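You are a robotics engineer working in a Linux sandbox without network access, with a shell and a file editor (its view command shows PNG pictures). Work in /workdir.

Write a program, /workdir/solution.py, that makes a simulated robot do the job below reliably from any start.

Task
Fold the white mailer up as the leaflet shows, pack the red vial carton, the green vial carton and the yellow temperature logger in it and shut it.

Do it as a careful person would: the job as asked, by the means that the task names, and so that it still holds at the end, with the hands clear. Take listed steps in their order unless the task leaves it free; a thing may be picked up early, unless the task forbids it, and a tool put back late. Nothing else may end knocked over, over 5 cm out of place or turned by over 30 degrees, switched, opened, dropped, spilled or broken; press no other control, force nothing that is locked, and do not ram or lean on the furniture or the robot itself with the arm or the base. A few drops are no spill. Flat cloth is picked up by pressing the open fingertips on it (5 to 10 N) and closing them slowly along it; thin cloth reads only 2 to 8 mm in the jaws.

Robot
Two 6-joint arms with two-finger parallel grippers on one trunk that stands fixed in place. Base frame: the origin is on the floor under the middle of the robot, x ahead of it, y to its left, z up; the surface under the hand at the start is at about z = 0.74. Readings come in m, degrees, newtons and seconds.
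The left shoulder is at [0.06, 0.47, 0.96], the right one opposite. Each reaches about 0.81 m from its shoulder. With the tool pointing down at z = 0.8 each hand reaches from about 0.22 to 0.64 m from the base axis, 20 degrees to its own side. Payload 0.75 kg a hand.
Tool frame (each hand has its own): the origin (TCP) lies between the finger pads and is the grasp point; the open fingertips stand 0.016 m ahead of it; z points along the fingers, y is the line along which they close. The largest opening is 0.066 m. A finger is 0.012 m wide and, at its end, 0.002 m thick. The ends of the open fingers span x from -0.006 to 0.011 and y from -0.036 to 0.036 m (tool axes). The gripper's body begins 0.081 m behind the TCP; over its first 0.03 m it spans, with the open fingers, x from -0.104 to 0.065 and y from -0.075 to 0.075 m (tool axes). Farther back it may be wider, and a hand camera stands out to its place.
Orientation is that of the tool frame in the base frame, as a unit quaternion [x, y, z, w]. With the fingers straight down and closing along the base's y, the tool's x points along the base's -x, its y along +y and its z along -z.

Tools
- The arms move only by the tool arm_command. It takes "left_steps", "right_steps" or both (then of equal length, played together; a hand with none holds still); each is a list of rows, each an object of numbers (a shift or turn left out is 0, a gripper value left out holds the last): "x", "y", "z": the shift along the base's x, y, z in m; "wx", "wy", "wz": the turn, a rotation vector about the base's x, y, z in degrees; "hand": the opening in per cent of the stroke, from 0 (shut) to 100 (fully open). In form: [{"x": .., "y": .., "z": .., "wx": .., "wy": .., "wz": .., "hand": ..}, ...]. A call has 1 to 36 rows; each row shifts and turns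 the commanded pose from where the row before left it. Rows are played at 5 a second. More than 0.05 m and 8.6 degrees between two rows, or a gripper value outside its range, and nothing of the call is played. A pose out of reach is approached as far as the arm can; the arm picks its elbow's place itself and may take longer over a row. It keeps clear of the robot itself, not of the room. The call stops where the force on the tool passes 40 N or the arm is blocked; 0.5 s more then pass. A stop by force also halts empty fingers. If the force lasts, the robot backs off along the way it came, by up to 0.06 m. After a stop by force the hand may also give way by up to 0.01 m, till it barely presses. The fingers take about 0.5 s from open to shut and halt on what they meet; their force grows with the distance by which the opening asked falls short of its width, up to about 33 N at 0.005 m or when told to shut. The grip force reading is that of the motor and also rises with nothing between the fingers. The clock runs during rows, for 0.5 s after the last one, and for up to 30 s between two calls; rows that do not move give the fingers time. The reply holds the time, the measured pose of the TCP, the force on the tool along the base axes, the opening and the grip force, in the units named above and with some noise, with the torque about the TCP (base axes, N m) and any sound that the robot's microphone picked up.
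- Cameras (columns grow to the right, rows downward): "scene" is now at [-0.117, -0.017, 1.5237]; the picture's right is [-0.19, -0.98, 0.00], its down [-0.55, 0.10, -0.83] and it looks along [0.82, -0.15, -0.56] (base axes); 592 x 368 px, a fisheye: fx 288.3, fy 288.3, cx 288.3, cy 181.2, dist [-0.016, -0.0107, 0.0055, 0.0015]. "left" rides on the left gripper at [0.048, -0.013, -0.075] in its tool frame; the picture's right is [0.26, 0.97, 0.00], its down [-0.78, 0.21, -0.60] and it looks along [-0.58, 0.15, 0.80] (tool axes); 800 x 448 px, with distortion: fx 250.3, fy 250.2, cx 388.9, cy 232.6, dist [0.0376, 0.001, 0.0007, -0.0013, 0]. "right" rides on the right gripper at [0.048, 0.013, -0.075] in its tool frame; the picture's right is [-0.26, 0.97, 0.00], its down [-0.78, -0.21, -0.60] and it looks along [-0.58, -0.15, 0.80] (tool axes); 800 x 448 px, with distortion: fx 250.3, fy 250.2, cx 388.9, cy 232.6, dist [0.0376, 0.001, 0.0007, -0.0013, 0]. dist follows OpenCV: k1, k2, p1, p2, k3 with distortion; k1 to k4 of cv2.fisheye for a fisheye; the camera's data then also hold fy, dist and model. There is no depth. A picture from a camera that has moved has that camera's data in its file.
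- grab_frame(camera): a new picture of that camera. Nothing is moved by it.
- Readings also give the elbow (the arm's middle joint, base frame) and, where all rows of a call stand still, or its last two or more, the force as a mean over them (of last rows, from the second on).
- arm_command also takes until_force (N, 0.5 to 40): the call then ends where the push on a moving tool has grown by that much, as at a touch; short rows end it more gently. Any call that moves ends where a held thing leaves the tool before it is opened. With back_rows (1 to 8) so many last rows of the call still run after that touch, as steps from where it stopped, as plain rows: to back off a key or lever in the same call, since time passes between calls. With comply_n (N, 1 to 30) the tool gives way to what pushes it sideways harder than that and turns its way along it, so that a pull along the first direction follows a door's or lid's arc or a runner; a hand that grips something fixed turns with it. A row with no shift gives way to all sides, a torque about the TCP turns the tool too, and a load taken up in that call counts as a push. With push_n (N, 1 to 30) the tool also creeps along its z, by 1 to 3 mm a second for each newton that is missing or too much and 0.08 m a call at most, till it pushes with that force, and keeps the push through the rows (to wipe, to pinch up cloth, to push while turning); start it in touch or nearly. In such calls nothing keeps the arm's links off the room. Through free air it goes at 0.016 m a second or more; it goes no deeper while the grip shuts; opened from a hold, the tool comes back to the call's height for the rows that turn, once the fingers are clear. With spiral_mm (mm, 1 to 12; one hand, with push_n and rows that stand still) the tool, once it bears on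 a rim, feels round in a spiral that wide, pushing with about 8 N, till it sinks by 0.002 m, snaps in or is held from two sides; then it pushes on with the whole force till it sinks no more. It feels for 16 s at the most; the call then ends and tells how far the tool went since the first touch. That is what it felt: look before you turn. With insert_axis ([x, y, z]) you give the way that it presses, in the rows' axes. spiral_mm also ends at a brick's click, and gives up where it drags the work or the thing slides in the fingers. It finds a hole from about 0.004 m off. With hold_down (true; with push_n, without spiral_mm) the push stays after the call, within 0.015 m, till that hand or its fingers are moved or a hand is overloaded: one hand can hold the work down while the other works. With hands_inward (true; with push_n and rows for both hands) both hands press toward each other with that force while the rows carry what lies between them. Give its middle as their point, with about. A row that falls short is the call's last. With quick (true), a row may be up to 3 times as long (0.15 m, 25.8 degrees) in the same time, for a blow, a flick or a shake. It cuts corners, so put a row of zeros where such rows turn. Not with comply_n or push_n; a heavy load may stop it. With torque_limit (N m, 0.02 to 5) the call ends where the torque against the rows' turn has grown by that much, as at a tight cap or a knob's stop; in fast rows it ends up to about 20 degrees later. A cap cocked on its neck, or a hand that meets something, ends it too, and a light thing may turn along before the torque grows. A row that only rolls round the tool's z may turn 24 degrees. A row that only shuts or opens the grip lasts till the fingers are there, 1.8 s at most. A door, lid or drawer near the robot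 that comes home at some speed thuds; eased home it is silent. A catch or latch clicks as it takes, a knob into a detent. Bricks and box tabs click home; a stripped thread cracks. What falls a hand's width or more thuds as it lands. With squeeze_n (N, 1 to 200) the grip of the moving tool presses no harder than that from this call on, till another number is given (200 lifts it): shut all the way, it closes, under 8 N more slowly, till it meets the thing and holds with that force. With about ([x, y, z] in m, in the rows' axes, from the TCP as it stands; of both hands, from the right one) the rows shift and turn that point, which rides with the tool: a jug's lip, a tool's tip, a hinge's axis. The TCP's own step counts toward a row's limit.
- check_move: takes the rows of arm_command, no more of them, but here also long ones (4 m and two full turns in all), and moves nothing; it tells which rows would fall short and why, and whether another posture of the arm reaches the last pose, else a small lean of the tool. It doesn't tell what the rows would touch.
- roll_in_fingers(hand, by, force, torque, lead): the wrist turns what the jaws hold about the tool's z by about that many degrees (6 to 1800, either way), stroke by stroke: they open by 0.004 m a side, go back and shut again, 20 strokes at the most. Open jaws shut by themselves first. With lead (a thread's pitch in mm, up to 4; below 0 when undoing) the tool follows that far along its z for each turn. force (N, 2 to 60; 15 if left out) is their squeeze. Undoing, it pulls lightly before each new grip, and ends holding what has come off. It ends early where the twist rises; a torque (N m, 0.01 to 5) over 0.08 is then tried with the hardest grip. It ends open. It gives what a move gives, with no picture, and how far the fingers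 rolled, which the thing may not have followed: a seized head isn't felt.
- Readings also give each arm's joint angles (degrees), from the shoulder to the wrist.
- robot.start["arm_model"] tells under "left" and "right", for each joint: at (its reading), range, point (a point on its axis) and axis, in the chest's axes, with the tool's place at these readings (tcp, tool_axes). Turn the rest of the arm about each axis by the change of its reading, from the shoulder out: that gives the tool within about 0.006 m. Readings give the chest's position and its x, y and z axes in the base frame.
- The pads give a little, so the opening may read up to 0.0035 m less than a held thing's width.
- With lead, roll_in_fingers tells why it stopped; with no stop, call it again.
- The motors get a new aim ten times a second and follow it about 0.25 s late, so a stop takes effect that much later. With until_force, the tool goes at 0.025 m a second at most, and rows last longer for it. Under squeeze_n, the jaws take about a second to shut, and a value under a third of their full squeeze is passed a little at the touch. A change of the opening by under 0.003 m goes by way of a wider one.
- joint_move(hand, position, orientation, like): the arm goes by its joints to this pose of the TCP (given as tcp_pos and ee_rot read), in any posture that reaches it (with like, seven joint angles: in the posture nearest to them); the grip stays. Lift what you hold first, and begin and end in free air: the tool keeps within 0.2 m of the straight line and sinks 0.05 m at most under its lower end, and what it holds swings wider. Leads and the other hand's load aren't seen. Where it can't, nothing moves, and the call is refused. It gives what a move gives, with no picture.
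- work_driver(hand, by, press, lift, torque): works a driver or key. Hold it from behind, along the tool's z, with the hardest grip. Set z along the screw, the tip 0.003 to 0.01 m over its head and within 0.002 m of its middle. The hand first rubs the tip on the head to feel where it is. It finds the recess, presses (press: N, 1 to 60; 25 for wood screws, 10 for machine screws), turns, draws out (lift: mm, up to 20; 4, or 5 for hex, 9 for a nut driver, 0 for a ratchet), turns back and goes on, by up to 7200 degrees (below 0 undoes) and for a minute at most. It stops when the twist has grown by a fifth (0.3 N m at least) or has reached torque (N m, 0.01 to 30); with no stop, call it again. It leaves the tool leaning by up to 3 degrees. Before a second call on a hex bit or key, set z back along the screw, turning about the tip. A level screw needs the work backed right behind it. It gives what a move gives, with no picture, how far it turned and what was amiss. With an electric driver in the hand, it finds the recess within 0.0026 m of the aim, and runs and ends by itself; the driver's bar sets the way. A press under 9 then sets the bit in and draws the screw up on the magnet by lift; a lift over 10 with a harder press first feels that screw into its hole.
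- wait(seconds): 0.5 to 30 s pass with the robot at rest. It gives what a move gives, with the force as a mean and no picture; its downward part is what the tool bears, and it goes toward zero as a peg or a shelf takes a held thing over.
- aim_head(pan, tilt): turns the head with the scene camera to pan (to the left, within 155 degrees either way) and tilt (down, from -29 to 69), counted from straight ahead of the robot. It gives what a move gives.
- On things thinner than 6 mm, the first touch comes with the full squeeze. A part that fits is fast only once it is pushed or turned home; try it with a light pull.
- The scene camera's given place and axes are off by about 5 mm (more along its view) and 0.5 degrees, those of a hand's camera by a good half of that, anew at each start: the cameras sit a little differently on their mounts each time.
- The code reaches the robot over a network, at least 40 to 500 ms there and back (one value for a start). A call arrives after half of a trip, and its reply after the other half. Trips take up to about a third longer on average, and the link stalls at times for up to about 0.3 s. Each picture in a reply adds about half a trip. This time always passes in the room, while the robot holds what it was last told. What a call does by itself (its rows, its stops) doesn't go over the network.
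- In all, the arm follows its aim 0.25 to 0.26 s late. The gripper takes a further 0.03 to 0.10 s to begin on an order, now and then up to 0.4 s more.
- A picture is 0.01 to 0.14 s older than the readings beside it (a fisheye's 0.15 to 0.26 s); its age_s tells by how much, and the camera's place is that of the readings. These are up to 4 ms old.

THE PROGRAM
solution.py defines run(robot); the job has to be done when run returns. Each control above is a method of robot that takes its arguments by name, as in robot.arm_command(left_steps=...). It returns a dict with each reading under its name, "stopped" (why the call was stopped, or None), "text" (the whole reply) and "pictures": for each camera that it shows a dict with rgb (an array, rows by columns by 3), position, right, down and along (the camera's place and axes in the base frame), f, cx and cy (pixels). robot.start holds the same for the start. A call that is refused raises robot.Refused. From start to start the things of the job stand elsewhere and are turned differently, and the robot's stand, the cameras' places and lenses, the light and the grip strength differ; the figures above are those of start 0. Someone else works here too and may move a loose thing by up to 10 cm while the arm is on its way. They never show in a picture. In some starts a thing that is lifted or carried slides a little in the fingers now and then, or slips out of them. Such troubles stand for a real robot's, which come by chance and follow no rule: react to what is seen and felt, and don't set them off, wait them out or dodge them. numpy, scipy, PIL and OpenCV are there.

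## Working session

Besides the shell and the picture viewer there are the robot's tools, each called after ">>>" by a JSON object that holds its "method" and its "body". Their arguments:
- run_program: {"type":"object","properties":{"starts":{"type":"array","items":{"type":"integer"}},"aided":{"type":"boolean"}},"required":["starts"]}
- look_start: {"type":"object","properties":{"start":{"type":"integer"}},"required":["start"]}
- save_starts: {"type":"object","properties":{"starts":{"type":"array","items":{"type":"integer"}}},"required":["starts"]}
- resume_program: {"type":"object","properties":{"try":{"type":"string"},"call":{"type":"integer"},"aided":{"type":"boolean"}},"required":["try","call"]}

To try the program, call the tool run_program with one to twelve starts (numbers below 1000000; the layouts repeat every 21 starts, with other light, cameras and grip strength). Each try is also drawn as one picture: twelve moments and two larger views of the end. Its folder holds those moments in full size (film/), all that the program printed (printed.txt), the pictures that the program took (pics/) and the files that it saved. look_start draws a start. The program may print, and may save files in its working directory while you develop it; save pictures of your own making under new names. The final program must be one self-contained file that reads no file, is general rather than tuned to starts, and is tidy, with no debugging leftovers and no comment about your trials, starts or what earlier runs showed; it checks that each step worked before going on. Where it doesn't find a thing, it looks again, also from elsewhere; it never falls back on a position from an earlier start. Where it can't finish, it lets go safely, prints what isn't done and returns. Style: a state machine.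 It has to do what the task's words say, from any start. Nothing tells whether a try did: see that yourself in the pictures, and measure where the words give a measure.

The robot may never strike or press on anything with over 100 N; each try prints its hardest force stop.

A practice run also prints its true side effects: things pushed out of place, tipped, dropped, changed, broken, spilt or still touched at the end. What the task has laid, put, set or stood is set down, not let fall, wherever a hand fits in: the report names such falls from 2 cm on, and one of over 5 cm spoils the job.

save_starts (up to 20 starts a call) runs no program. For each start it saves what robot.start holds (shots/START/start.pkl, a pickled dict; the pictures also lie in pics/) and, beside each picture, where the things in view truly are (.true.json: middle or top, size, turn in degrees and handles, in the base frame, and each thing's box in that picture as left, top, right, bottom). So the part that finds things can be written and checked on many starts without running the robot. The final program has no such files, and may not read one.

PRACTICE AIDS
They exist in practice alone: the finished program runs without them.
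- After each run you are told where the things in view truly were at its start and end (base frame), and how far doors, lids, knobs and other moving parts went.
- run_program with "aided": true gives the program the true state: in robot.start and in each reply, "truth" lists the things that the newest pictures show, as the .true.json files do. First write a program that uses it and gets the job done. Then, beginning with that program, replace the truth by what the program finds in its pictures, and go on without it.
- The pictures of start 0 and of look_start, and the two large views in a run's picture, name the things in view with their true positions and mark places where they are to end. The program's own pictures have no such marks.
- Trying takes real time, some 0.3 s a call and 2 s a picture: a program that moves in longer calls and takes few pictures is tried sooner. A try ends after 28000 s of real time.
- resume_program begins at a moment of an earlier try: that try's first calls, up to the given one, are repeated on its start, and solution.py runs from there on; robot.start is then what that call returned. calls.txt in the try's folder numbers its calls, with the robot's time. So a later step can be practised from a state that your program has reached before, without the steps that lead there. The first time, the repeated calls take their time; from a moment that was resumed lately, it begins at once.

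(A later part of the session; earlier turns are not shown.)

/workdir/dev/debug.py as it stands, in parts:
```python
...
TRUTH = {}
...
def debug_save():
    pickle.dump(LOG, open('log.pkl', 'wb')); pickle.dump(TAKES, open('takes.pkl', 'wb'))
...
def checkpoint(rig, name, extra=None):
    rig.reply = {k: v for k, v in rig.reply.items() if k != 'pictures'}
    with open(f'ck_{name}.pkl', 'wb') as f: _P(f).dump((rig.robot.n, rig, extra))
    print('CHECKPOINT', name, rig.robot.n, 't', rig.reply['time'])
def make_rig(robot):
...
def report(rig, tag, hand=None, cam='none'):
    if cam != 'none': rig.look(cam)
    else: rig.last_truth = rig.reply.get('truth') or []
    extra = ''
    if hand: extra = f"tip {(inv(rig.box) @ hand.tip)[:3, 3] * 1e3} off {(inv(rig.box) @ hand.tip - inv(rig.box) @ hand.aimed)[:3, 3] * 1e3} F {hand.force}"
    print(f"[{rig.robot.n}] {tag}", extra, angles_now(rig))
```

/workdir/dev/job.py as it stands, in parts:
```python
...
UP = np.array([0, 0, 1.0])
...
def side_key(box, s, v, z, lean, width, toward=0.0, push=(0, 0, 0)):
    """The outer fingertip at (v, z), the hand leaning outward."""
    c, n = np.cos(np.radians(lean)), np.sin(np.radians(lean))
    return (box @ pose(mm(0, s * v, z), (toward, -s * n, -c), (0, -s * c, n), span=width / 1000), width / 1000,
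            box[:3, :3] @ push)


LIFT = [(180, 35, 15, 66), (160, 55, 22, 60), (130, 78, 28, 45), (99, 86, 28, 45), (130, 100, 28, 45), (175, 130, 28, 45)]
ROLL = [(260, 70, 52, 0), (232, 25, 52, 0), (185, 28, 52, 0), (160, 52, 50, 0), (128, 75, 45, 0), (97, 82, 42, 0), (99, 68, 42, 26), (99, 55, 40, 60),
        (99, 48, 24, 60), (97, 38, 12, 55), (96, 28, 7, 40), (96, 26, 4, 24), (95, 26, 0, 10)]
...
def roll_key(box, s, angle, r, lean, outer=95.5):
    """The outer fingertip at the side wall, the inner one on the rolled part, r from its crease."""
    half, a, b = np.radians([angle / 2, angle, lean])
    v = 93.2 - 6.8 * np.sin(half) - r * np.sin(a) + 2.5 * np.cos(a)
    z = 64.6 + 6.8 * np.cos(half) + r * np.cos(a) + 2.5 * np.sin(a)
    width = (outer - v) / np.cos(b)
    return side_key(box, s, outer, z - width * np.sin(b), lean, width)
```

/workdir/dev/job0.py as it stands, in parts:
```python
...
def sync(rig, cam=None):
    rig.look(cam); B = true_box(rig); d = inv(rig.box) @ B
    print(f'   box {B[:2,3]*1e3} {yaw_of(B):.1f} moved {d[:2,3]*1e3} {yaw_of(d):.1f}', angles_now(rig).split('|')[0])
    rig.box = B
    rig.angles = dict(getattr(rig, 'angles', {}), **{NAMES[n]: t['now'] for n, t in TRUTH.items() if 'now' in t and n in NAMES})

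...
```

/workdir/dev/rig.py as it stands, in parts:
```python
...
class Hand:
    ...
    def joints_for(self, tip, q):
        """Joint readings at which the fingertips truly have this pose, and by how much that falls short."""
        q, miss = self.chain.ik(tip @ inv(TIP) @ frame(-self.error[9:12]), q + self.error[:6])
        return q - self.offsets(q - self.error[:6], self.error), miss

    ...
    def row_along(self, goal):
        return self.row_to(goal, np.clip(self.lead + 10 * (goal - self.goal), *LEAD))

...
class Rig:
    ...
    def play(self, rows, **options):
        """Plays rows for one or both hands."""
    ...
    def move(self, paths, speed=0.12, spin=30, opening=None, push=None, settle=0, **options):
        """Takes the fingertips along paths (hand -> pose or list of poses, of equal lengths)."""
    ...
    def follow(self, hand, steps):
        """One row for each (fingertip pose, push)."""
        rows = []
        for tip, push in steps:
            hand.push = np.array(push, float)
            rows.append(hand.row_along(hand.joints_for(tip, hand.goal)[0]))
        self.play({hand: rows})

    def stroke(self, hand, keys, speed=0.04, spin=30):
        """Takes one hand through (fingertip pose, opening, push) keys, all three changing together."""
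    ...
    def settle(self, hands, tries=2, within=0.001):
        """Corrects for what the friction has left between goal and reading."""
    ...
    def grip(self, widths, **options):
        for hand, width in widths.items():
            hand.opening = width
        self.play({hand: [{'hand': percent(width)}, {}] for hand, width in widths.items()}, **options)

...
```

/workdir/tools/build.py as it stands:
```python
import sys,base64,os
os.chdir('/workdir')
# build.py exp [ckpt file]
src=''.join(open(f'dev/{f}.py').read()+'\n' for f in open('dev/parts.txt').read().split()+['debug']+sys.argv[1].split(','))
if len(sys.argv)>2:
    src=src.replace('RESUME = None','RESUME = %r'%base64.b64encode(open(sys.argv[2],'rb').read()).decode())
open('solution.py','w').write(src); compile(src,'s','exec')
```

View /workdir/v/a.png

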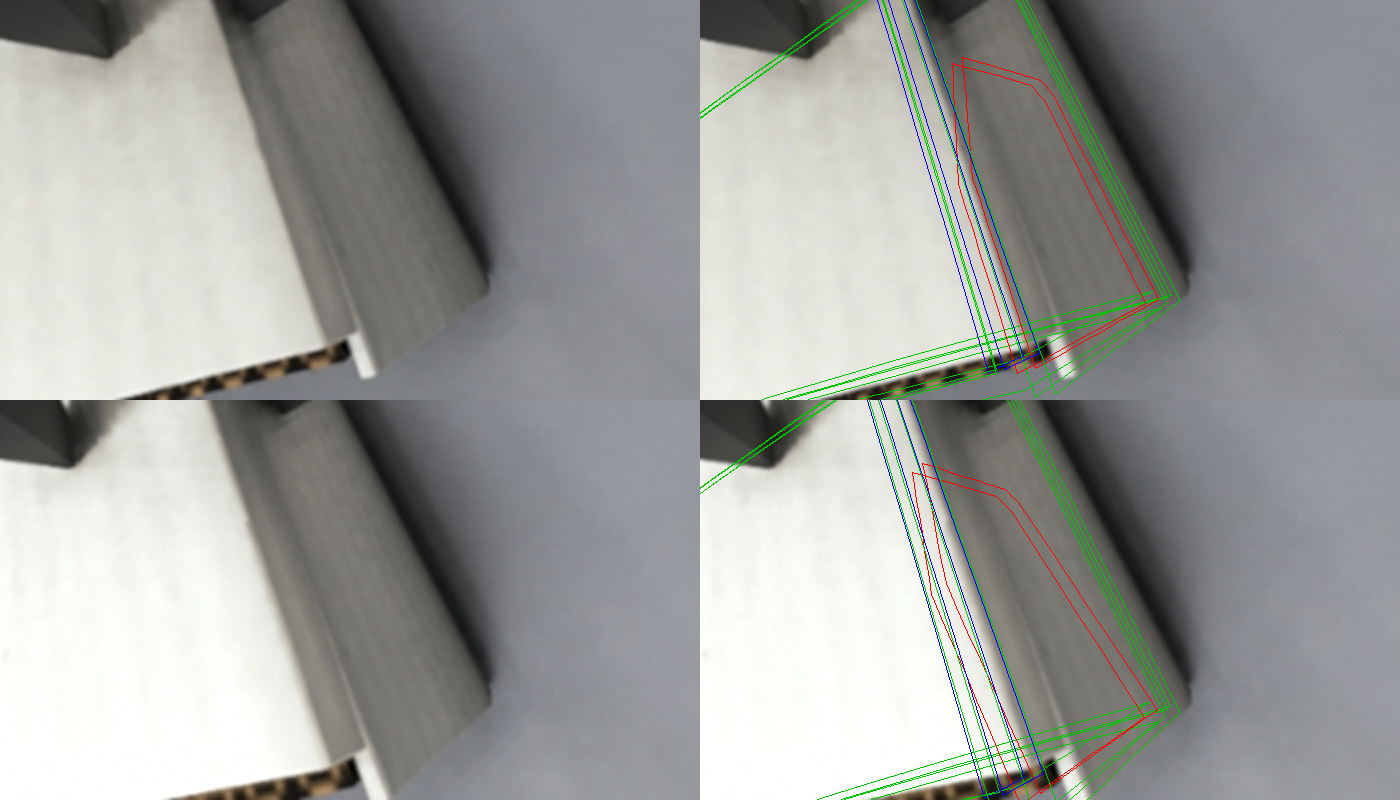

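```bash
cd /workdir
cat > dev/e4.py <<'EOF'
def run(robot):
  try:
    rig,_=make_rig(robot); L,R=rig.left,rig.right
    K=[(30,12,42),(60,17,42),(90,23,38),(120,32,27),(145,42,16),(165,50,7),(184,57,0)]
    keys=[roll_key(rig.box,-1,*k) for k in K]
    rig.stroke(R,keys[:6],speed=0.04); report(rig,f'p1 {R.width}',R,R)
    rig.stroke(R,[roll_key(rig.box,-1,176,50,2)],speed=0.04); report(rig,f'p1 {R.width}',R,R)
    rig.stroke(R,keys[4:1:-1],speed=0.05); report(rig,f'back {R.width}',R,R)
    checkpoint(rig,'once')
    for k,key in zip(K[3:],keys[3:]):
        rig.stroke(R,[key],speed=0.025); report(rig,f'{k} {R.width}',R,R)
    rig.grip({R:0.03}); report(rig,'open',R,R)
  finally: debug_save()
EOF
python3 tools/build.py job0,job,e4 runs/058_start0/ck_up.pkl
```

```text
(no output)
```

>>> {"method": "resume_program", "body": {"try": "058_start0", "call": 293, "aided": true}}

```text
start 0: the program ran to its end; ended at 406 s after 20 calls; force stops 0; side effects: mailer is still touched; mailer right inner is still touched; picture: runs/059_start0/film.png
truly, at the start (base frame, m): white mailer middle [0.323, -0.028, 0.741], turned -106.0 degrees; red vial carton middle [0.319, 0.277, 0.756], turned -115.0 degrees; white mailer inside top [0.327, -0.029, 0.743], turned -106.0 degrees; green vial carton middle [0.436, 0.258, 0.756], turned -93.0 degrees; yellow temperature logger middle [0.35, -0.436, 0.749], turned -130.0 degrees; white mailer left wall top middle [0.367, 0.126, 0.741], turned to 0.0 degrees (shut 90.0, open 0.0); white mailer left outer wall middle [0.358, 0.092, 0.741], turned to -0.0 degrees (shut 90.0, open 0.0); white mailer left front ear middle [0.274, 0.105, 0.741], turned to -0.0 degrees (shut 90.0, open 0.0); white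 mailer left inner wall middle [0.377, 0.159, 0.741], turned to 0.0 degrees (shut 90.0, open 0.0); white mailer right back ear middle [0.372, -0.16, 0.741], turned to 0.0 degrees (shut 90.0, open 0.0); white mailer right outer wall middle [0.288, -0.148, 0.741], turned to -0.0 degrees (shut 90.0, open 0.0); white mailer right wall top middle [0.278, -0.181, 0.741], turned to 0.0 degrees (shut 90.0, open 0.0); white mailer left back ear middle [0.435, 0.058, 0.741], turned to 0.0 degrees (shut 90.0, open 0.0); white mailer right inner wall middle [0.269, -0.214, 0.741], turned to 0.0 degrees (shut 90.0, open 0.0); white mailer back wall middle [0.405, -0.051, 0.741], turned to -0.0 degrees (shut 90.0, open 0.0); white mailer front wall middle [0.241, -0.004, 0.741], turned to 0.0 degrees (shut 90.0, open 0.0)
truly, at the end (base frame, m): white mailer middle [0.399, -0.036, 0.741], turned -95.0 degrees; red vial carton middle [0.319, 0.277, 0.756], turned -115.0 degrees; white mailer inside top [0.403, -0.036, 0.743], turned -95.0 degrees; green vial carton middle [0.436, 0.258, 0.756], turned -93.0 degrees; yellow temperature logger middle [0.35, -0.436, 0.749], turned -130.0 degrees; white mailer right outer wall middle [0.391, -0.129, 0.773], turned to 89.1 degrees (shut 90.0, open 0.0); white mailer right inner wall middle [0.392, -0.117, 0.776], turned to 95.5 degrees (shut 90.0, open 0.0); white mailer right front ear middle [0.362, -0.123, 0.771], turned to 89.5 degrees (shut 90.0, open 0.0); white mailer right wall top middle [0.391, -0.127, 0.806], turned to 73.9 degrees (shut 90.0, open 0.0); white mailer left front ear middle [0.378, 0.056, 0.771], turned to 90.4 degrees (shut 90.0, open 0.0); white mailer left back ear middle [0.443, 0.063, 0.772], turned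 to 58.7 degrees (shut 90.0, open 0.0); white mailer back wall middle [0.454, -0.041, 0.773], turned to 87.9 degrees (shut 90.0, open 0.0); white mailer front wall middle [0.346, -0.031, 0.773], turned to 91.1 degrees (shut 90.0, open 0.0); white mailer left outer wall middle [0.41, 0.088, 0.742], turned to 0.5 degrees (shut 90.0, open 0.0); white mailer left wall top middle [0.413, 0.123, 0.742], turned to 0.3 degrees (shut 90.0, open 0.0); white mailer right lid wing middle [0.485, -0.149, 0.84], turned to 1.1 degrees (shut 90.0, open 0.0)
truly, parts that move: white mailer left wall top turns from 90 (shut) to 0 (open) degrees: 0 at the start, 0 to 0.3 on the way, 0.3 at the end; white mailer left outer wall turns from 90 (shut) to 0 (open) degrees: -0 at the start, -0 to 0.8 on the way, 0.5 at the end; white mailer left front ear turns from 90 (shut) to 0 (open) degrees: -0 at the start, -0 to 90.4 on the way, 90.4 at the end; white mailer left inner wall turns from 90 (shut) to 0 (open) degrees: 0 at the start, 0 to 0 on the way, 0 at the end; white mailer right back ear turns from 90 (shut) to 0 (open) degrees: 0 at the start, 0 to 90.5 on the way, 90.5 at the end; white mailer right outer wall turns from 90 (shut) to 0 (open) degrees: -0 at the start, -0 to 90.5 on the way, 89.1 at the end; white mailer right wall top turns from 90 (shut) to 0 (open) degrees: 0 at the start, 0 to 94 on the way, 73.9 at the end; white mailer left back ear turns from 90 (shut) to 0 (open) degrees: 0 at the start, 0 to 58.7 on the way, 58.7 at the end
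<294> stopped in row 11 (right hand): the held thing left the tool; the commanded pose is now the measured one
[297] p1 0.0252 tip [  3.1 -86.2  16.3] off [ 3.1 -2.9 -0.1] F [ -7.8 -10.3   5.1] Rinner=67 Router=89 Rwall top=94 Lfront ear=90 Lback ear=59 back=88 front=91 lid=-46 | box 398 -37 0 -5 t0
[299] p1 0.0201 tip [  0.8 -87.8  16. ] off [0.8 0.2 1.1] F [ -7.4 -10.1   7.3] Rinner=83 Router=89 Rfront ear=89 Rwall top=84 Lfront ear=90 Lback ear=59 back=88 front=91 | box 398 -37 0 -5 t0
[301] back 0.0386 tip [ -0.4 -82.8  54.9] off [-0.4 -2.3 -5.2] F [ 8.1  6.1 -1.6] Rwall top=53 Rinner=42 Router=90 Rfront ear=90 Lfront ear=90 Lback ear=59 back=88 front=91 | box 398 -37 0 -5 t0
CHECKPOINT once 301 t 394.2
[303] (120, 32, 27) 0.042 tip [  1.1 -79.   44.2] off [ 1.1 -2.1 -0.5] F [-7.1 -9.5  4.2] Rwall top=65 Rinner=50 Router=90 Rfront ear=90 Lfront ear=90 Lback ear=59 back=88 front=91 | box 399 -37 0 -5 t0
[305] (145, 42, 16) 0.0408 tip [ -0.  -79.8  27.7] off [-0.  -1.8 -0.9] F [-5.4 -5.8  3.8] Rinner=61 Router=87 Rwall top=77 Rfront ear=90 Lfront ear=90 Lback ear=59 back=88 front=91 | box 399 -37 0 -5 t0
<306> stopped in row 4 (right hand): the held thing left the tool; the commanded pose is now the measured one
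[309] (165, 50, 7) 0.0248 tip [  0.8 -86.   14.7] off [ 0.8 -2.7 -1.6] F [ -8.3 -10.8   5.8] Rinner=74 Router=89 Rfront ear=89 Rwall top=89 Lfront ear=90 Lback ear=59 back=88 front=91 | box 399 -37 0 -5 t0
[311] (184, 57, 0) 0.0098 tip [  1.7 -92.1  13.8] off [ 1.7 -0.4  6.5] F [-14.3 -27.5  19.6] Router=90 Rinner=111 Rfront ear=90 Rwall top=69 Lfront ear=90 Lback ear=59 back=88 front=91 | box 399 -36 0 -5 t0
[313] open tip [ -0.7 -92.5   7.1] off [-0.7 -0.8 -0.3] F [-4.1 -4.4  3.7] Router=89 Rinner=96 Rfront ear=90 Rwall top=74 Lfront ear=90 Lback ear=59 back=88 front=91 | box 399 -36 0 -5 t0
```

```bash
cd /workdir && cat > dev/e4.py <<'EOF'
def tab(rig,side='right'):
    o,t,i=[np.radians(TRUTH[f'{side} {n}']['now']) for n in ('outer wall','wall top','inner wall')]
    v=93.2+63.1*np.cos(o)+6.8*np.cos(o+t)+64*np.cos(o+t+i); z=1.5+63.1*np.sin(o)+6.8*np.sin(o+t)+64*np.sin(o+t+i)
    print('     tab v %.1f z %.1f'%(v,z),np.degrees([o,t,i]))
def run(robot):
  try:
    rig,_=make_rig(robot); L,R=rig.left,rig.right
    K=[(30,12,42),(60,17,42),(90,23,38),(120,32,27),(145,42,16),(165,50,7)]
    keys=[roll_key(rig.box,-1,*k) for k in K]
    rig.stroke(R,keys[3:]); report(rig,'165',R,R); tab(rig)
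    rig.stroke(R,[side_key(rig.box,-1,95,12,0,21)]); rig.settle([R]); report(rig,f'{R.width}',R,R); tab(rig)
    for w in (17.5,14,10.5,7):
        rig.grip({R:w/1000}); report(rig,f'{w} {R.width}',R,R); tab(rig)
    rig.grip({R:0.012}); report(rig,f'open {R.width}',R,R); tab(rig)
    rig.grip({R:0.016}); report(rig,f'open {R.width}',R,R); tab(rig)
    rig.grip({R:0.04}); report(rig,'open',R,R); tab(rig)
  finally: debug_save()
EOF
python3 tools/build.py job0,job,e4 runs/059_start0/ck_once.pkl
```

```text
(no output)
```

>>> {"method": "resume_program", "body": {"try": "059_start0", "call": 301, "aided": true}}

```text
start 0: the program ran to its end; ended at 416 s after 22 calls; force stops 0; side effects: mailer is still touched; picture: runs/060_start0/film.png
truly, at the start (base frame, m): white mailer middle [0.323, -0.028, 0.741], turned -106.0 degrees; red vial carton middle [0.319, 0.277, 0.756], turned -115.0 degrees; white mailer inside top [0.327, -0.029, 0.743], turned -106.0 degrees; green vial carton middle [0.436, 0.258, 0.756], turned -93.0 degrees; yellow temperature logger middle [0.35, -0.436, 0.749], turned -130.0 degrees; white mailer left wall top middle [0.367, 0.126, 0.741], turned to 0.0 degrees (shut 90.0, open 0.0); white mailer left outer wall middle [0.358, 0.092, 0.741], turned to -0.0 degrees (shut 90.0, open 0.0); white mailer left front ear middle [0.274, 0.105, 0.741], turned to -0.0 degrees (shut 90.0, open 0.0); white mailer left inner wall middle [0.377, 0.159, 0.741], turned to 0.0 degrees (shut 90.0, open 0.0); white mailer right back ear middle [0.372, -0.16, 0.741], turned to 0.0 degrees (shut 90.0, open 0.0); white mailer right outer wall middle [0.288, -0.148, 0.741], turned to -0.0 degrees (shut 90.0, open 0.0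); white mailer right wall top middle [0.278, -0.181, 0.741], turned to 0.0 degrees (shut 90.0, open 0.0); white mailer left back ear middle [0.435, 0.058, 0.741], turned to 0.0 degrees (shut 90.0, open 0.0); white mailer right inner wall middle [0.269, -0.214, 0.741], turned to 0.0 degrees (shut 90.0, open 0.0); white mailer back wall middle [0.405, -0.051, 0.741], turned to -0.0 degrees (shut 90.0, open 0.0); white mailer front wall middle [0.241, -0.004, 0.741], turned to 0.0 degrees (shut 90.0, open 0.0)
truly, at the end (base frame, m): white mailer middle [0.4, -0.035, 0.741], turned -95.0 degrees; red vial carton middle [0.319, 0.277, 0.756], turned -115.0 degrees; white mailer inside top [0.404, -0.035, 0.743], turned -95.0 degrees; green vial carton middle [0.436, 0.258, 0.756], turned -93.0 degrees; yellow temperature logger middle [0.35, -0.436, 0.749], turned -130.0 degrees; white mailer right inner wall middle [0.393, -0.12, 0.776], turned to 107.3 degrees (shut 90.0, open 0.0); white mailer right outer wall middle [0.392, -0.128, 0.773], turned to 89.7 degrees (shut 90.0, open 0.0); white mailer right front ear middle [0.363, -0.122, 0.771], turned to 89.5 degrees (shut 90.0, open 0.0); white mailer right wall top middle [0.393, -0.125, 0.806], turned to 69.5 degrees (shut 90.0, open 0.0); white mailer left front ear middle [0.378, 0.057, 0.771], turned to 90.3 degrees (shut 90.0, open 0.0); white mailer left back ear middle [0.443, 0.064, 0.772], turned to 58.6 degrees (shut 90.0, open 0.0); white mailer back wall middle [0.455, -0.039, 0.773], turned to 87.9 degrees (shut 90.0, open 0.0); white mailer front wall middle [0.347, -0.03, 0.773], turned to 91.1 degrees (shut 90.0, open 0.0); white mailer left outer wall middle [0.41, 0.09, 0.742], turned to 0.8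 degrees (shut 90.0, open 0.0); white mailer left wall top middle [0.413, 0.125, 0.742], turned to 0.2 degrees (shut 90.0, open 0.0); white mailer right lid wing middle [0.486, -0.147, 0.84], turned to 1.1 degrees (shut 90.0, open 0.0)
truly, parts that move: white mailer left wall top turns from 90 (shut) to 0 (open) degrees: 0 at the start, 0 to 0.3 on the way, 0.2 at the end; white mailer left outer wall turns from 90 (shut) to 0 (open) degrees: -0 at the start, -0 to 0.8 on the way, 0.8 at the end; white mailer left front ear turns from 90 (shut) to 0 (open) degrees: -0 at the start, -0 to 90.4 on the way, 90.3 at the end; white mailer left inner wall turns from 90 (shut) to 0 (open) degrees: 0 at the start, 0 to 0 on the way, 0 at the end; white mailer right back ear turns from 90 (shut) to 0 (open) degrees: 0 at the start, 0 to 90.5 on the way, 90 at the end; white mailer right outer wall turns from 90 (shut) to 0 (open) degrees: -0 at the start, -0 to 90.5 on the way, 89.7 at the end; white mailer right wall top turns from 90 (shut) to 0 (open) degrees: 0 at the start, 0 to 94 on the way, 69.5 at the end; white mailer left back ear turns from 90 (shut) to 0 (open) degrees: 0 at the start, 0 to 58.7 on the way, 58.6 at the end
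[303] 165 tip [ -0.5 -84.9  15.4] off [-0.5 -1.6 -0.9] F [-6.6 -8.9  5.5] Rinner=75 Router=90 Rfront ear=90 Rwall top=88 Lfront ear=90 Lback ear=59 back=88 front=91 | box 399 -36 0 -5 t0
     tab v 67.4 z 3.6 [90.4 88.  74.7]
[307] 0.0225 tip [  0.  -85.5  13.5] off [ 0.  -1.   1.5] F [ 4.   0.2 18.4] Rinner=80 Router=90 Rwall top=84 Lfront ear=90 Lback ear=59 back=88 front=91 lid=-46 | box 399 -36 0 -5 t0
     tab v 69.4 z 3.4 [90.4 84.2 80.4]
[309] 17.5 0.0192 tip [  0.3 -87.   13.1] off [ 0.3 -2.5  1.1] F [ 1.1 -3.3 16.1] Rinner=92 Router=90 Rfront ear=90 Rwall top=76 Lfront ear=90 Lback ear=59 back=88 front=91 | box 399 -36 0 -5 t0
     tab v 73.8 z 3.3 [90.4 76.5 92. ]
<310> stopped in row 2 (right hand): the held thing left the tool; the commanded pose is now the measured one
[313] 14 0.0145 tip [ -1.2 -89.2   7.1] off [-1.2 -4.7 -4.9] F [ 0.4 -3.9  6.4] Router=90 Rinner=109 Rfront ear=90 Rwall top=69 Lfront ear=90 Lback ear=59 back=88 front=91 | box 400 -35 0 -5 t0
     tab v 85.3 z 3.0 [ 89.9  69.3 109.3]
[315] 10.5 0.0118 tip [ -1.2 -90.2   5.9] off [-1.2 -5.7 -6.1] F [ -3.2 -10.3  10.3] Router=90 Rinner=108 Rfront ear=90 Rwall top=69 Lfront ear=90 Lback ear=59 back=88 front=91 | box 400 -35 0 -5 t0
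     tab v 83.7 z 3.1 [ 90.4  68.7 108.5]
[317] 7 0.0113 tip [ -1.1 -90.3   5.9] off [-1.1 -5.8 -6.1] F [ 1.8 -3.4  9.6] Router=90 Rinner=111 Rfront ear=90 Rwall top=68 Lfront ear=90 Lback ear=59 back=88 front=91 | box 400 -35 0 -5 t0
     tab v 86.5 z 3.0 [ 90.5  68.5 111.2]
[319] open 0.0134 tip [ -0.9 -89.3   5. ] off [-0.9 -4.8 -7. ] F [ 2.9 -2.   6.4] Router=90 Rinner=107 Rfront ear=90 Rwall top=70 Lfront ear=90 Lback ear=59 back=88 front=91 | box 400 -35 0 -5 t0
     tab v 83.4 z 3.1 [ 89.8  69.5 107.4]
[321] open 0.0165 tip [ -2.9 -87.7   4.8] off [-2.9 -3.2 -7.2] F [-0.9 -4.7  4.8] Router=90 Rinner=107 Rfront ear=90 Rwall top=70 Lfront ear=90 Lback ear=59 back=88 front=91 | box 400 -35 0 -5 t0
     tab v 83.3 z 3.1 [ 89.8  69.5 107.3]
[323] open tip [ -4.8 -86.4   4.7] off [-4.8 -1.9 -7.3] F [-3.5 -4.1  4.2] Rinner=107 Router=90 Rfront ear=90 Rwall top=70 Lfront ear=90 Lback ear=59 back=88 front=91 | box 400 -35 0 -5 t0
     tab v 83.3 z 3.1 [ 89.7  69.5 107.3]
```

```bash
cd /workdir
cat > dev/e4.py <<'EOF'
def tab(rig,side='right'):
    o,t,i=[np.radians(TRUTH[f'{side} {n}']['now']) for n in ('outer wall','wall top','inner wall')]
    v=93.2+63.1*np.cos(o)+6.8*np.cos(o+t)+64*np.cos(o+t+i); z=1.5+63.1*np.sin(o)+6.8*np.sin(o+t)+64*np.sin(o+t+i)
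    print('     tab v %.1f z %.1f'%(v,z),np.degrees([o,t,i]))
def run(robot):
  try:
    rig,_=make_rig(robot); L,R=rig.left,rig.right; sync(rig,R)
    K=[(30,12,42),(60,17,42),(90,23,38),(120,32,27),(145,40,14)]
    keys=[roll_key(rig.box,-1,*k) for k in K]
    rig.stroke(R,keys[3:]+[side_key(rig.box,-1,98,26,-4,32)]); report(rig,'165',R,R); tab(rig)
    checkpoint(rig,'near')
    rows=[]
    for z,f in ((25,0),(23,0),(21,2),(19,4),(17,6),(15,8),(13,8),(11,8),(9,8),(8,8)):
        T=side_key(rig.box,-1,98.5,z,-5,13)[0]; R.push=-f*UP
        rows.append(R.row_along(R.joints_for(T,R.goal)[0]))
    rows[0]['hand']=0; R.opening=0
    rig.play({R:rows},squeeze_n=12); report(rig,f'{R.width}',R,R); tab(rig)
    rig.move({R:R.tip}); report(rig,f'{R.width}',R,R); tab(rig)
    rig.grip({R:0.04},squeeze_n=200); report(rig,'open',R,R); tab(rig)
  finally: debug_save()
EOF
python3 tools/build.py job0,job,e4 runs/059_start0/ck_once.pkl
```

```text
(no output)
```

>>> {"method": "resume_program", "body": {"try": "059_start0", "call": 301, "aided": true}}

```text
start 0: the program ran to its end; ended at 403 s after 9 calls; force stops 0; side effects: mailer is still touched; mailer right inner is still touched; picture: runs/061_start0/film.png
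truly, at the start (base frame, m): white mailer middle [0.323, -0.028, 0.741], turned -106.0 degrees; red vial carton middle [0.319, 0.277, 0.756], turned -115.0 degrees; white mailer inside top [0.327, -0.029, 0.743], turned -106.0 degrees; green vial carton middle [0.436, 0.258, 0.756], turned -93.0 degrees; yellow temperature logger middle [0.35, -0.436, 0.749], turned -130.0 degrees; white mailer left wall top middle [0.367, 0.126, 0.741], turned to 0.0 degrees (shut 90.0, open 0.0); white mailer left outer wall middle [0.358, 0.092, 0.741], turned to -0.0 degrees (shut 90.0, open 0.0); white mailer left front ear middle [0.274, 0.105, 0.741], turned to -0.0 degrees (shut 90.0, open 0.0); white mailer left inner wall middle [0.377, 0.159, 0.741], turned to 0.0 degrees (shut 90.0, open 0.0); white mailer right back ear middle [0.372, -0.16, 0.741], turned to 0.0 degrees (shut 90.0, open 0.0); white mailer right outer wall middle [0.288, -0.148, 0.741], turned to -0.0 degrees (shut 90.0, open 0.0); white mailer right wall top middle [0.278, -0.181, 0.741], turned to 0.0 degrees (shut 90.0, open 0.0); white mailer left back ear middle [0.435, 0.058, 0.741], turned to 0.0 degrees (shut 90.0, open 0.0); white mailer right inner wall middle [0.269, -0.214, 0.741], turned to 0.0 degrees (shut 90.0, open 0.0); white mailer back wall middle [0.405, -0.051, 0.741], turned to -0.0 degrees (shut 90.0, open 0.0); white mailer front wall middle [0.241, -0.004, 0.741], turned to 0.0 degrees (shut 90.0, open 0.0)
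truly, at the end (base frame, m): white mailer middle [0.399, -0.037, 0.741], turned -95.0 degrees; red vial carton middle [0.319, 0.277, 0.756], turned -115.0 degrees; white mailer inside top [0.403, -0.037, 0.743], turned -95.0 degrees; green vial carton middle [0.436, 0.258, 0.756], turned -93.0 degrees; yellow temperature logger middle [0.35, -0.436, 0.749], turned -130.0 degrees; white mailer right inner wall middle [0.392, -0.112, 0.778], turned to 77.0 degrees (shut 90.0, open 0.0); white mailer right outer wall middle [0.39, -0.131, 0.773], turned to 88.3 degrees (shut 90.0, open 0.0); white mailer right wall top middle [0.39, -0.128, 0.805], turned to 78.7 degrees (shut 90.0, open 0.0); white mailer left front ear middle [0.377, 0.055, 0.771], turned to 90.4 degrees (shut 90.0, open 0.0); white mailer left back ear middle [0.443, 0.062, 0.772], turned to 58.7 degrees (shut 90.0, open 0.0); white mailer back wall middle [0.454, -0.042, 0.773], turned to 87.9 degrees (shut 90.0, open 0.0); white mailer front wall middle [0.346, -0.032, 0.773], turned to 91.1 degrees (shut 90.0, open 0.0); white mailer left outer wall middle [0.41, 0.087, 0.742], turned to 0.6 degrees (shut 90.0, open 0.0); white mailer left wall top middle [0.413, 0.122, 0.742], turned to 0.3 degrees (shut 90.0, open 0.0); white mailer right lid wing middle [0.484, -0.15, 0.84], turned to 1.1 degrees (shut 90.0, open 0.0); white mailer lid middle [0.493, -0.046, 0.84], turned to -45.5 degrees (shut 90.0, open 0.0)
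truly, parts that move: white mailer left wall top turns from 90 (shut) to 0 (open) degrees: 0 at the start, 0 to 0.3 on the way, 0.3 at the end; white mailer left outer wall turns from 90 (shut) to 0 (open) degrees: -0 at the start, -0 to 0.6 on the way, 0.6 at the end; white mailer left front ear turns from 90 (shut) to 0 (open) degrees: -0 at the start, -0 to 90.4 on the way, 90.4 at the end; white mailer left inner wall turns from 90 (shut) to 0 (open) degrees: 0 at the start, 0 to 0 on the way, 0 at the end; white mailer right back ear turns from 90 (shut) to 0 (open) degrees: 0 at the start, 0 to 0 on the way, 0 at the end; white mailer right outer wall turns from 90 (shut) to 0 (open) degrees: -0 at the start, -0 to 90.4 on the way, 88.3 at the end; white mailer right wall top turns from 90 (shut) to 0 (open) degrees: 0 at the start, 0 to 83 on the way, 78.7 at the end; white mailer left back ear turns from 90 (shut) to 0 (open) degrees: 0 at the start, 0 to 58.7 on the way, 58.7 at the end
   box [398.2 -36.6] -5.3 moved [1.  0.2] 0.6 Rwall top=53 Rinner=42 Router=90 Rfront ear=90 Lfront ear=90 Lback ear=59 back=88 front=91 
[304] 165 tip [ -1.3 -82.7  23.7] off [-1.3 -0.7 -1.2] F [-8.1 -9.9  3.4] Rinner=69 Router=88 Rwall top=82 Lfront ear=90 Lback ear=59 back=88 front=91 lid=-46 | box 399 -36 0 -5 t0
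     tab v 55.4 z 11.0 [88.1 81.9 68.8]
CHECKPOINT near 304 t 397.2
[306] 0.0226 tip [ -0.6 -87.7  14.1] off [-0.6  4.4  6.7] F [-2.5  1.  24.6] Rinner=82 Router=90 Rwall top=83 Lfront ear=90 Lback ear=59 back=88 front=91 lid=-46 | box 399 -37 0 -5 t0
     tab v 70.2 z 3.4 [90.3 83.  82.3]
[308] 0.0218 tip [ -0.4 -88.   14.4] off [ 0.2 -0.3  0.3] F [6.  5.2 0.7] Rinner=86 Router=90 Rwall top=80 Lfront ear=90 Lback ear=59 back=88 front=91 lid=-46 | box 399 -37 0 -5 t0
     tab v 71.2 z 3.4 [90.4 80.4 85.8]
[310] open tip [ -1.1 -86.4  14.5] off [-0.6  1.2  0.4] F [ 0.5  0.2 -2.8] Rinner=77 Router=88 Rwall top=79 Lfront ear=90 Lback ear=59 back=88 front=91 lid=-46 | box 399 -37 0 -5 t0
     tab v 60.4 z 8.6 [88.3 78.7 77. ]
```

```bash
cd /workdir && cat > dev/e4.py <<'EOF'
def tab(rig,side='right'):
    o,t,i=[np.radians(TRUTH[f'{side} {n}']['now']) for n in ('outer wall','wall top','inner wall')]
    v=93.2+63.1*np.cos(o)+6.8*np.cos(o+t)+64*np.cos(o+t+i); z=1.5+63.1*np.sin(o)+6.8*np.sin(o+t)+64*np.sin(o+t+i)
    print('     tab v %.1f z %.1f'%(v,z),np.degrees([o,t,i]), rig.reply.get('right_grasp_force'))
def run(robot):
  try:
    rig,_=make_rig(robot); L,R=rig.left,rig.right
    K=lambda *k: side_key(rig.box,-1,*k)
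    rig.stroke(R,[K(98,17,-4,24)]); report(rig,f'{R.width}',R,R); tab(rig)
    rig.stroke(R,[K(97.5,18,-4,12),K(92,18,-4,0)],speed=0.03); rig.grip({R:0}); report(rig,f'{R.width}',R,R); tab(rig)
    checkpoint(rig,'shut')
    rig.grip({R:0},squeeze_n=10); report(rig,f'{R.width}',R,R); tab(rig)
    for z,f in ((15,5),(12,8),(9,10)):
        rig.follow(R,[(K(92,z,-4,0)[0],-f*UP)]*2); report(rig,f'{z} {R.width}',R,R); tab(rig)
    rig.move({R:R.tip}); report(rig,f'{R.width}',R,R); tab(rig)
    rig.grip({R:0.04},squeeze_n=200); report(rig,'open',R,R); tab(rig)
  finally: debug_save()
EOF
python3 tools/build.py job0,job,e4 runs/061_start0/ck_near.pkl
```

```text
(no output)
```

>>> {"method": "resume_program", "body": {"try": "061_start0", "call": 304, "aided": true}}

```text
start 0: the program ran to its end; ended at 409 s after 17 calls; force stops 0; side effects: mailer is still touched; picture: runs/062_start0/film.png
truly, at the start (base frame, m): white mailer middle [0.323, -0.028, 0.741], turned -106.0 degrees; red vial carton middle [0.319, 0.277, 0.756], turned -115.0 degrees; white mailer inside top [0.327, -0.029, 0.743], turned -106.0 degrees; green vial carton middle [0.436, 0.258, 0.756], turned -93.0 degrees; yellow temperature logger middle [0.35, -0.436, 0.749], turned -130.0 degrees; white mailer left wall top middle [0.367, 0.126, 0.741], turned to 0.0 degrees (shut 90.0, open 0.0); white mailer left outer wall middle [0.358, 0.092, 0.741], turned to -0.0 degrees (shut 90.0, open 0.0); white mailer left front ear middle [0.274, 0.105, 0.741], turned to -0.0 degrees (shut 90.0, open 0.0); white mailer left inner wall middle [0.377, 0.159, 0.741], turned to 0.0 degrees (shut 90.0, open 0.0); white mailer right back ear middle [0.372, -0.16, 0.741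], turned to 0.0 degrees (shut 90.0, open 0.0); white mailer right outer wall middle [0.288, -0.148, 0.741], turned to -0.0 degrees (shut 90.0, open 0.0); white mailer right wall top middle [0.278, -0.181, 0.741], turned to 0.0 degrees (shut 90.0, open 0.0); white mailer left back ear middle [0.435, 0.058, 0.741], turned to 0.0 degrees (shut 90.0, open 0.0); white mailer right inner wall middle [0.269, -0.214, 0.741], turned to 0.0 degrees (shut 90.0, open 0.0); white mailer back wall middle [0.405, -0.051, 0.741], turned to -0.0 degrees (shut 90.0, open 0.0); white mailer front wall middle [0.241, -0.004, 0.741], turned to 0.0 degrees (shut 90.0, open 0.0)
truly, at the end (base frame, m): white mailer middle [0.4, -0.036, 0.741], turned -95.0 degrees; red vial carton middle [0.319, 0.277, 0.756], turned -115.0 degrees; white mailer inside top [0.404, -0.037, 0.743], turned -95.0 degrees; green vial carton middle [0.436, 0.258, 0.756], turned -93.0 degrees; yellow temperature logger middle [0.35, -0.436, 0.749], turned -130.0 degrees; white mailer right outer wall middle [0.392, -0.129, 0.773], turned to 89.6 degrees (shut 90.0, open 0.0); white mailer right inner wall middle [0.393, -0.122, 0.775], turned to 99.7 degrees (shut 90.0, open 0.0); white mailer right front ear middle [0.363, -0.124, 0.771], turned to 89.5 degrees (shut 90.0, open 0.0); white mailer right wall top middle [0.392, -0.126, 0.805], turned to 79.6 degrees (shut 90.0, open 0.0); white mailer left front ear middle [0.378, 0.056, 0.771], turned to 90.4 degrees (shut 90.0, open 0.0); white mailer left back ear middle [0.443, 0.063, 0.772], turned to 58.7 degrees (shut 90.0, open 0.0); white mailer back wall middle [0.455, -0.041, 0.773], turned to 87.9 degrees (shut 90.0, open 0.0); white mailer front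 wall middle [0.346, -0.032, 0.773], turned to 91.1 degrees (shut 90.0, open 0.0); white mailer left outer wall middle [0.41, 0.088, 0.742], turned to 0.5 degrees (shut 90.0, open 0.0); white mailer left wall top middle [0.413, 0.123, 0.742], turned to 0.3 degrees (shut 90.0, open 0.0); white mailer right lid wing middle [0.486, -0.149, 0.84], turned to 1.1 degrees (shut 90.0, open 0.0)
truly, parts that move: white mailer left wall top turns from 90 (shut) to 0 (open) degrees: 0 at the start, 0 to 0.3 on the way, 0.3 at the end; white mailer left outer wall turns from 90 (shut) to 0 (open) degrees: -0 at the start, -0 to 0.5 on the way, 0.5 at the end; white mailer left front ear turns from 90 (shut) to 0 (open) degrees: -0 at the start, -0 to 90.4 on the way, 90.4 at the end; white mailer left inner wall turns from 90 (shut) to 0 (open) degrees: 0 at the start, 0 to 0 on the way, 0 at the end; white mailer right back ear turns from 90 (shut) to 0 (open) degrees: 0 at the start, 0 to 0 on the way, 0 at the end; white mailer right outer wall turns from 90 (shut) to 0 (open) degrees: -0 at the start, -0 to 90.4 on the way, 89.6 at the end; white mailer right wall top turns from 90 (shut) to 0 (open) degrees: 0 at the start, 0 to 89.1 on the way, 79.6 at the end; white mailer left back ear turns from 90 (shut) to 0 (open) degrees: 0 at the start, 0 to 58.7 on the way, 58.7 at the end
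[306] 0.0275 tip [  1.9 -86.2  16.9] off [ 1.9 -0.2  0.8] F [3.3 3.5 4.3] Rinner=73 Router=89 Rwall top=89 Lfront ear=90 Lback ear=59 back=88 front=91 lid=-46 | box 400 -36 0 -5 t0
     tab v 67.1 z 4.2 [88.9 89.1 73.3] 0.3
[309] 0.0083 tip [  2.5 -93.3  15.1] off [ 2.5 -1.3 -2.9] F [10.3 10.5 -5.7] Rinner=112 Router=90 Rfront ear=90 Rwall top=68 Lfront ear=90 Lback ear=59 back=88 front=91 | box 400 -36 0 -5 t0
     tab v 86.9 z 3.1 [ 90.3  68.4 111.6] 33.1
CHECKPOINT shut 309 t 401.2
[311] 0.009 tip [  2.5 -93.4  15.1] off [ 2.5 -1.4 -2.9] F [10.6 10.5 -3.9] Rinner=111 Router=90 Rfront ear=90 Rwall top=69 Lfront ear=90 Lback ear=59 back=88 front=91 | box 400 -36 0 -5 t0
     tab v 86.9 z 3.0 [ 90.3  68.7 111.3] 11.7
[313] 15 0.009 tip [  2.4 -93.2  14.7] off [ 2.4 -1.2 -0.3] F [ 2.8  0.3 13.1] Rinner=111 Router=90 Rfront ear=90 Rwall top=69 Lfront ear=90 Lback ear=59 back=88 front=91 | box 400 -36 0 -5 t0
     tab v 86.8 z 3.0 [ 90.3  69.1 110.9] 10.7
<314> heard: click, click
[315] 12 0.0091 tip [  2.3 -93.2  13.2] off [ 2.3 -1.2  1.2] F [ 1.1  1.6 19.1] Rinner=101 Router=90 Rfront ear=90 Rwall top=80 Lfront ear=90 Lback ear=59 back=88 front=91 | box 400 -36 0 -5 t0
     tab v 86.8 z 1.8 [ 90.3  79.7 100.6] 11.6
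[317] 9 0.0094 tip [  1.5 -93.6   5.4] off [ 1.5 -1.6 -3.6] F [ 0.4  0.2 16.3] Router=90 Rinner=100 Rfront ear=90 Rwall top=80 Lfront ear=90 Lback ear=59 back=88 front=91 | box 400 -36 0 -5 t0
     tab v 87.0 z 1.8 [ 90.3  79.9 100.5] 9.7
[319] 0.009 tip [  1.1 -93.6   4.6] off [-0.4 -0.  -0.8] F [-1.5 -0.9  9.4] Router=90 Rinner=100 Rfront ear=90 Rwall top=80 Lfront ear=90 Lback ear=59 back=88 front=91 | box 400 -36 0 -5 t0
     tab v 87.0 z 1.8 [ 90.3  79.9 100.5] 8.9
[321] open tip [  1.6 -94.9   2.7] off [ 0.1 -1.2 -2.8] F [-0.3  0.1  5.1] Router=90 Rinner=100 Rfront ear=90 Rwall top=80 Lfront ear=90 Lback ear=59 back=88 front=91 | box 400 -36 0 -5 t0
     tab v 85.7 z 1.9 [89.6 79.6 99.7] 0.0
```

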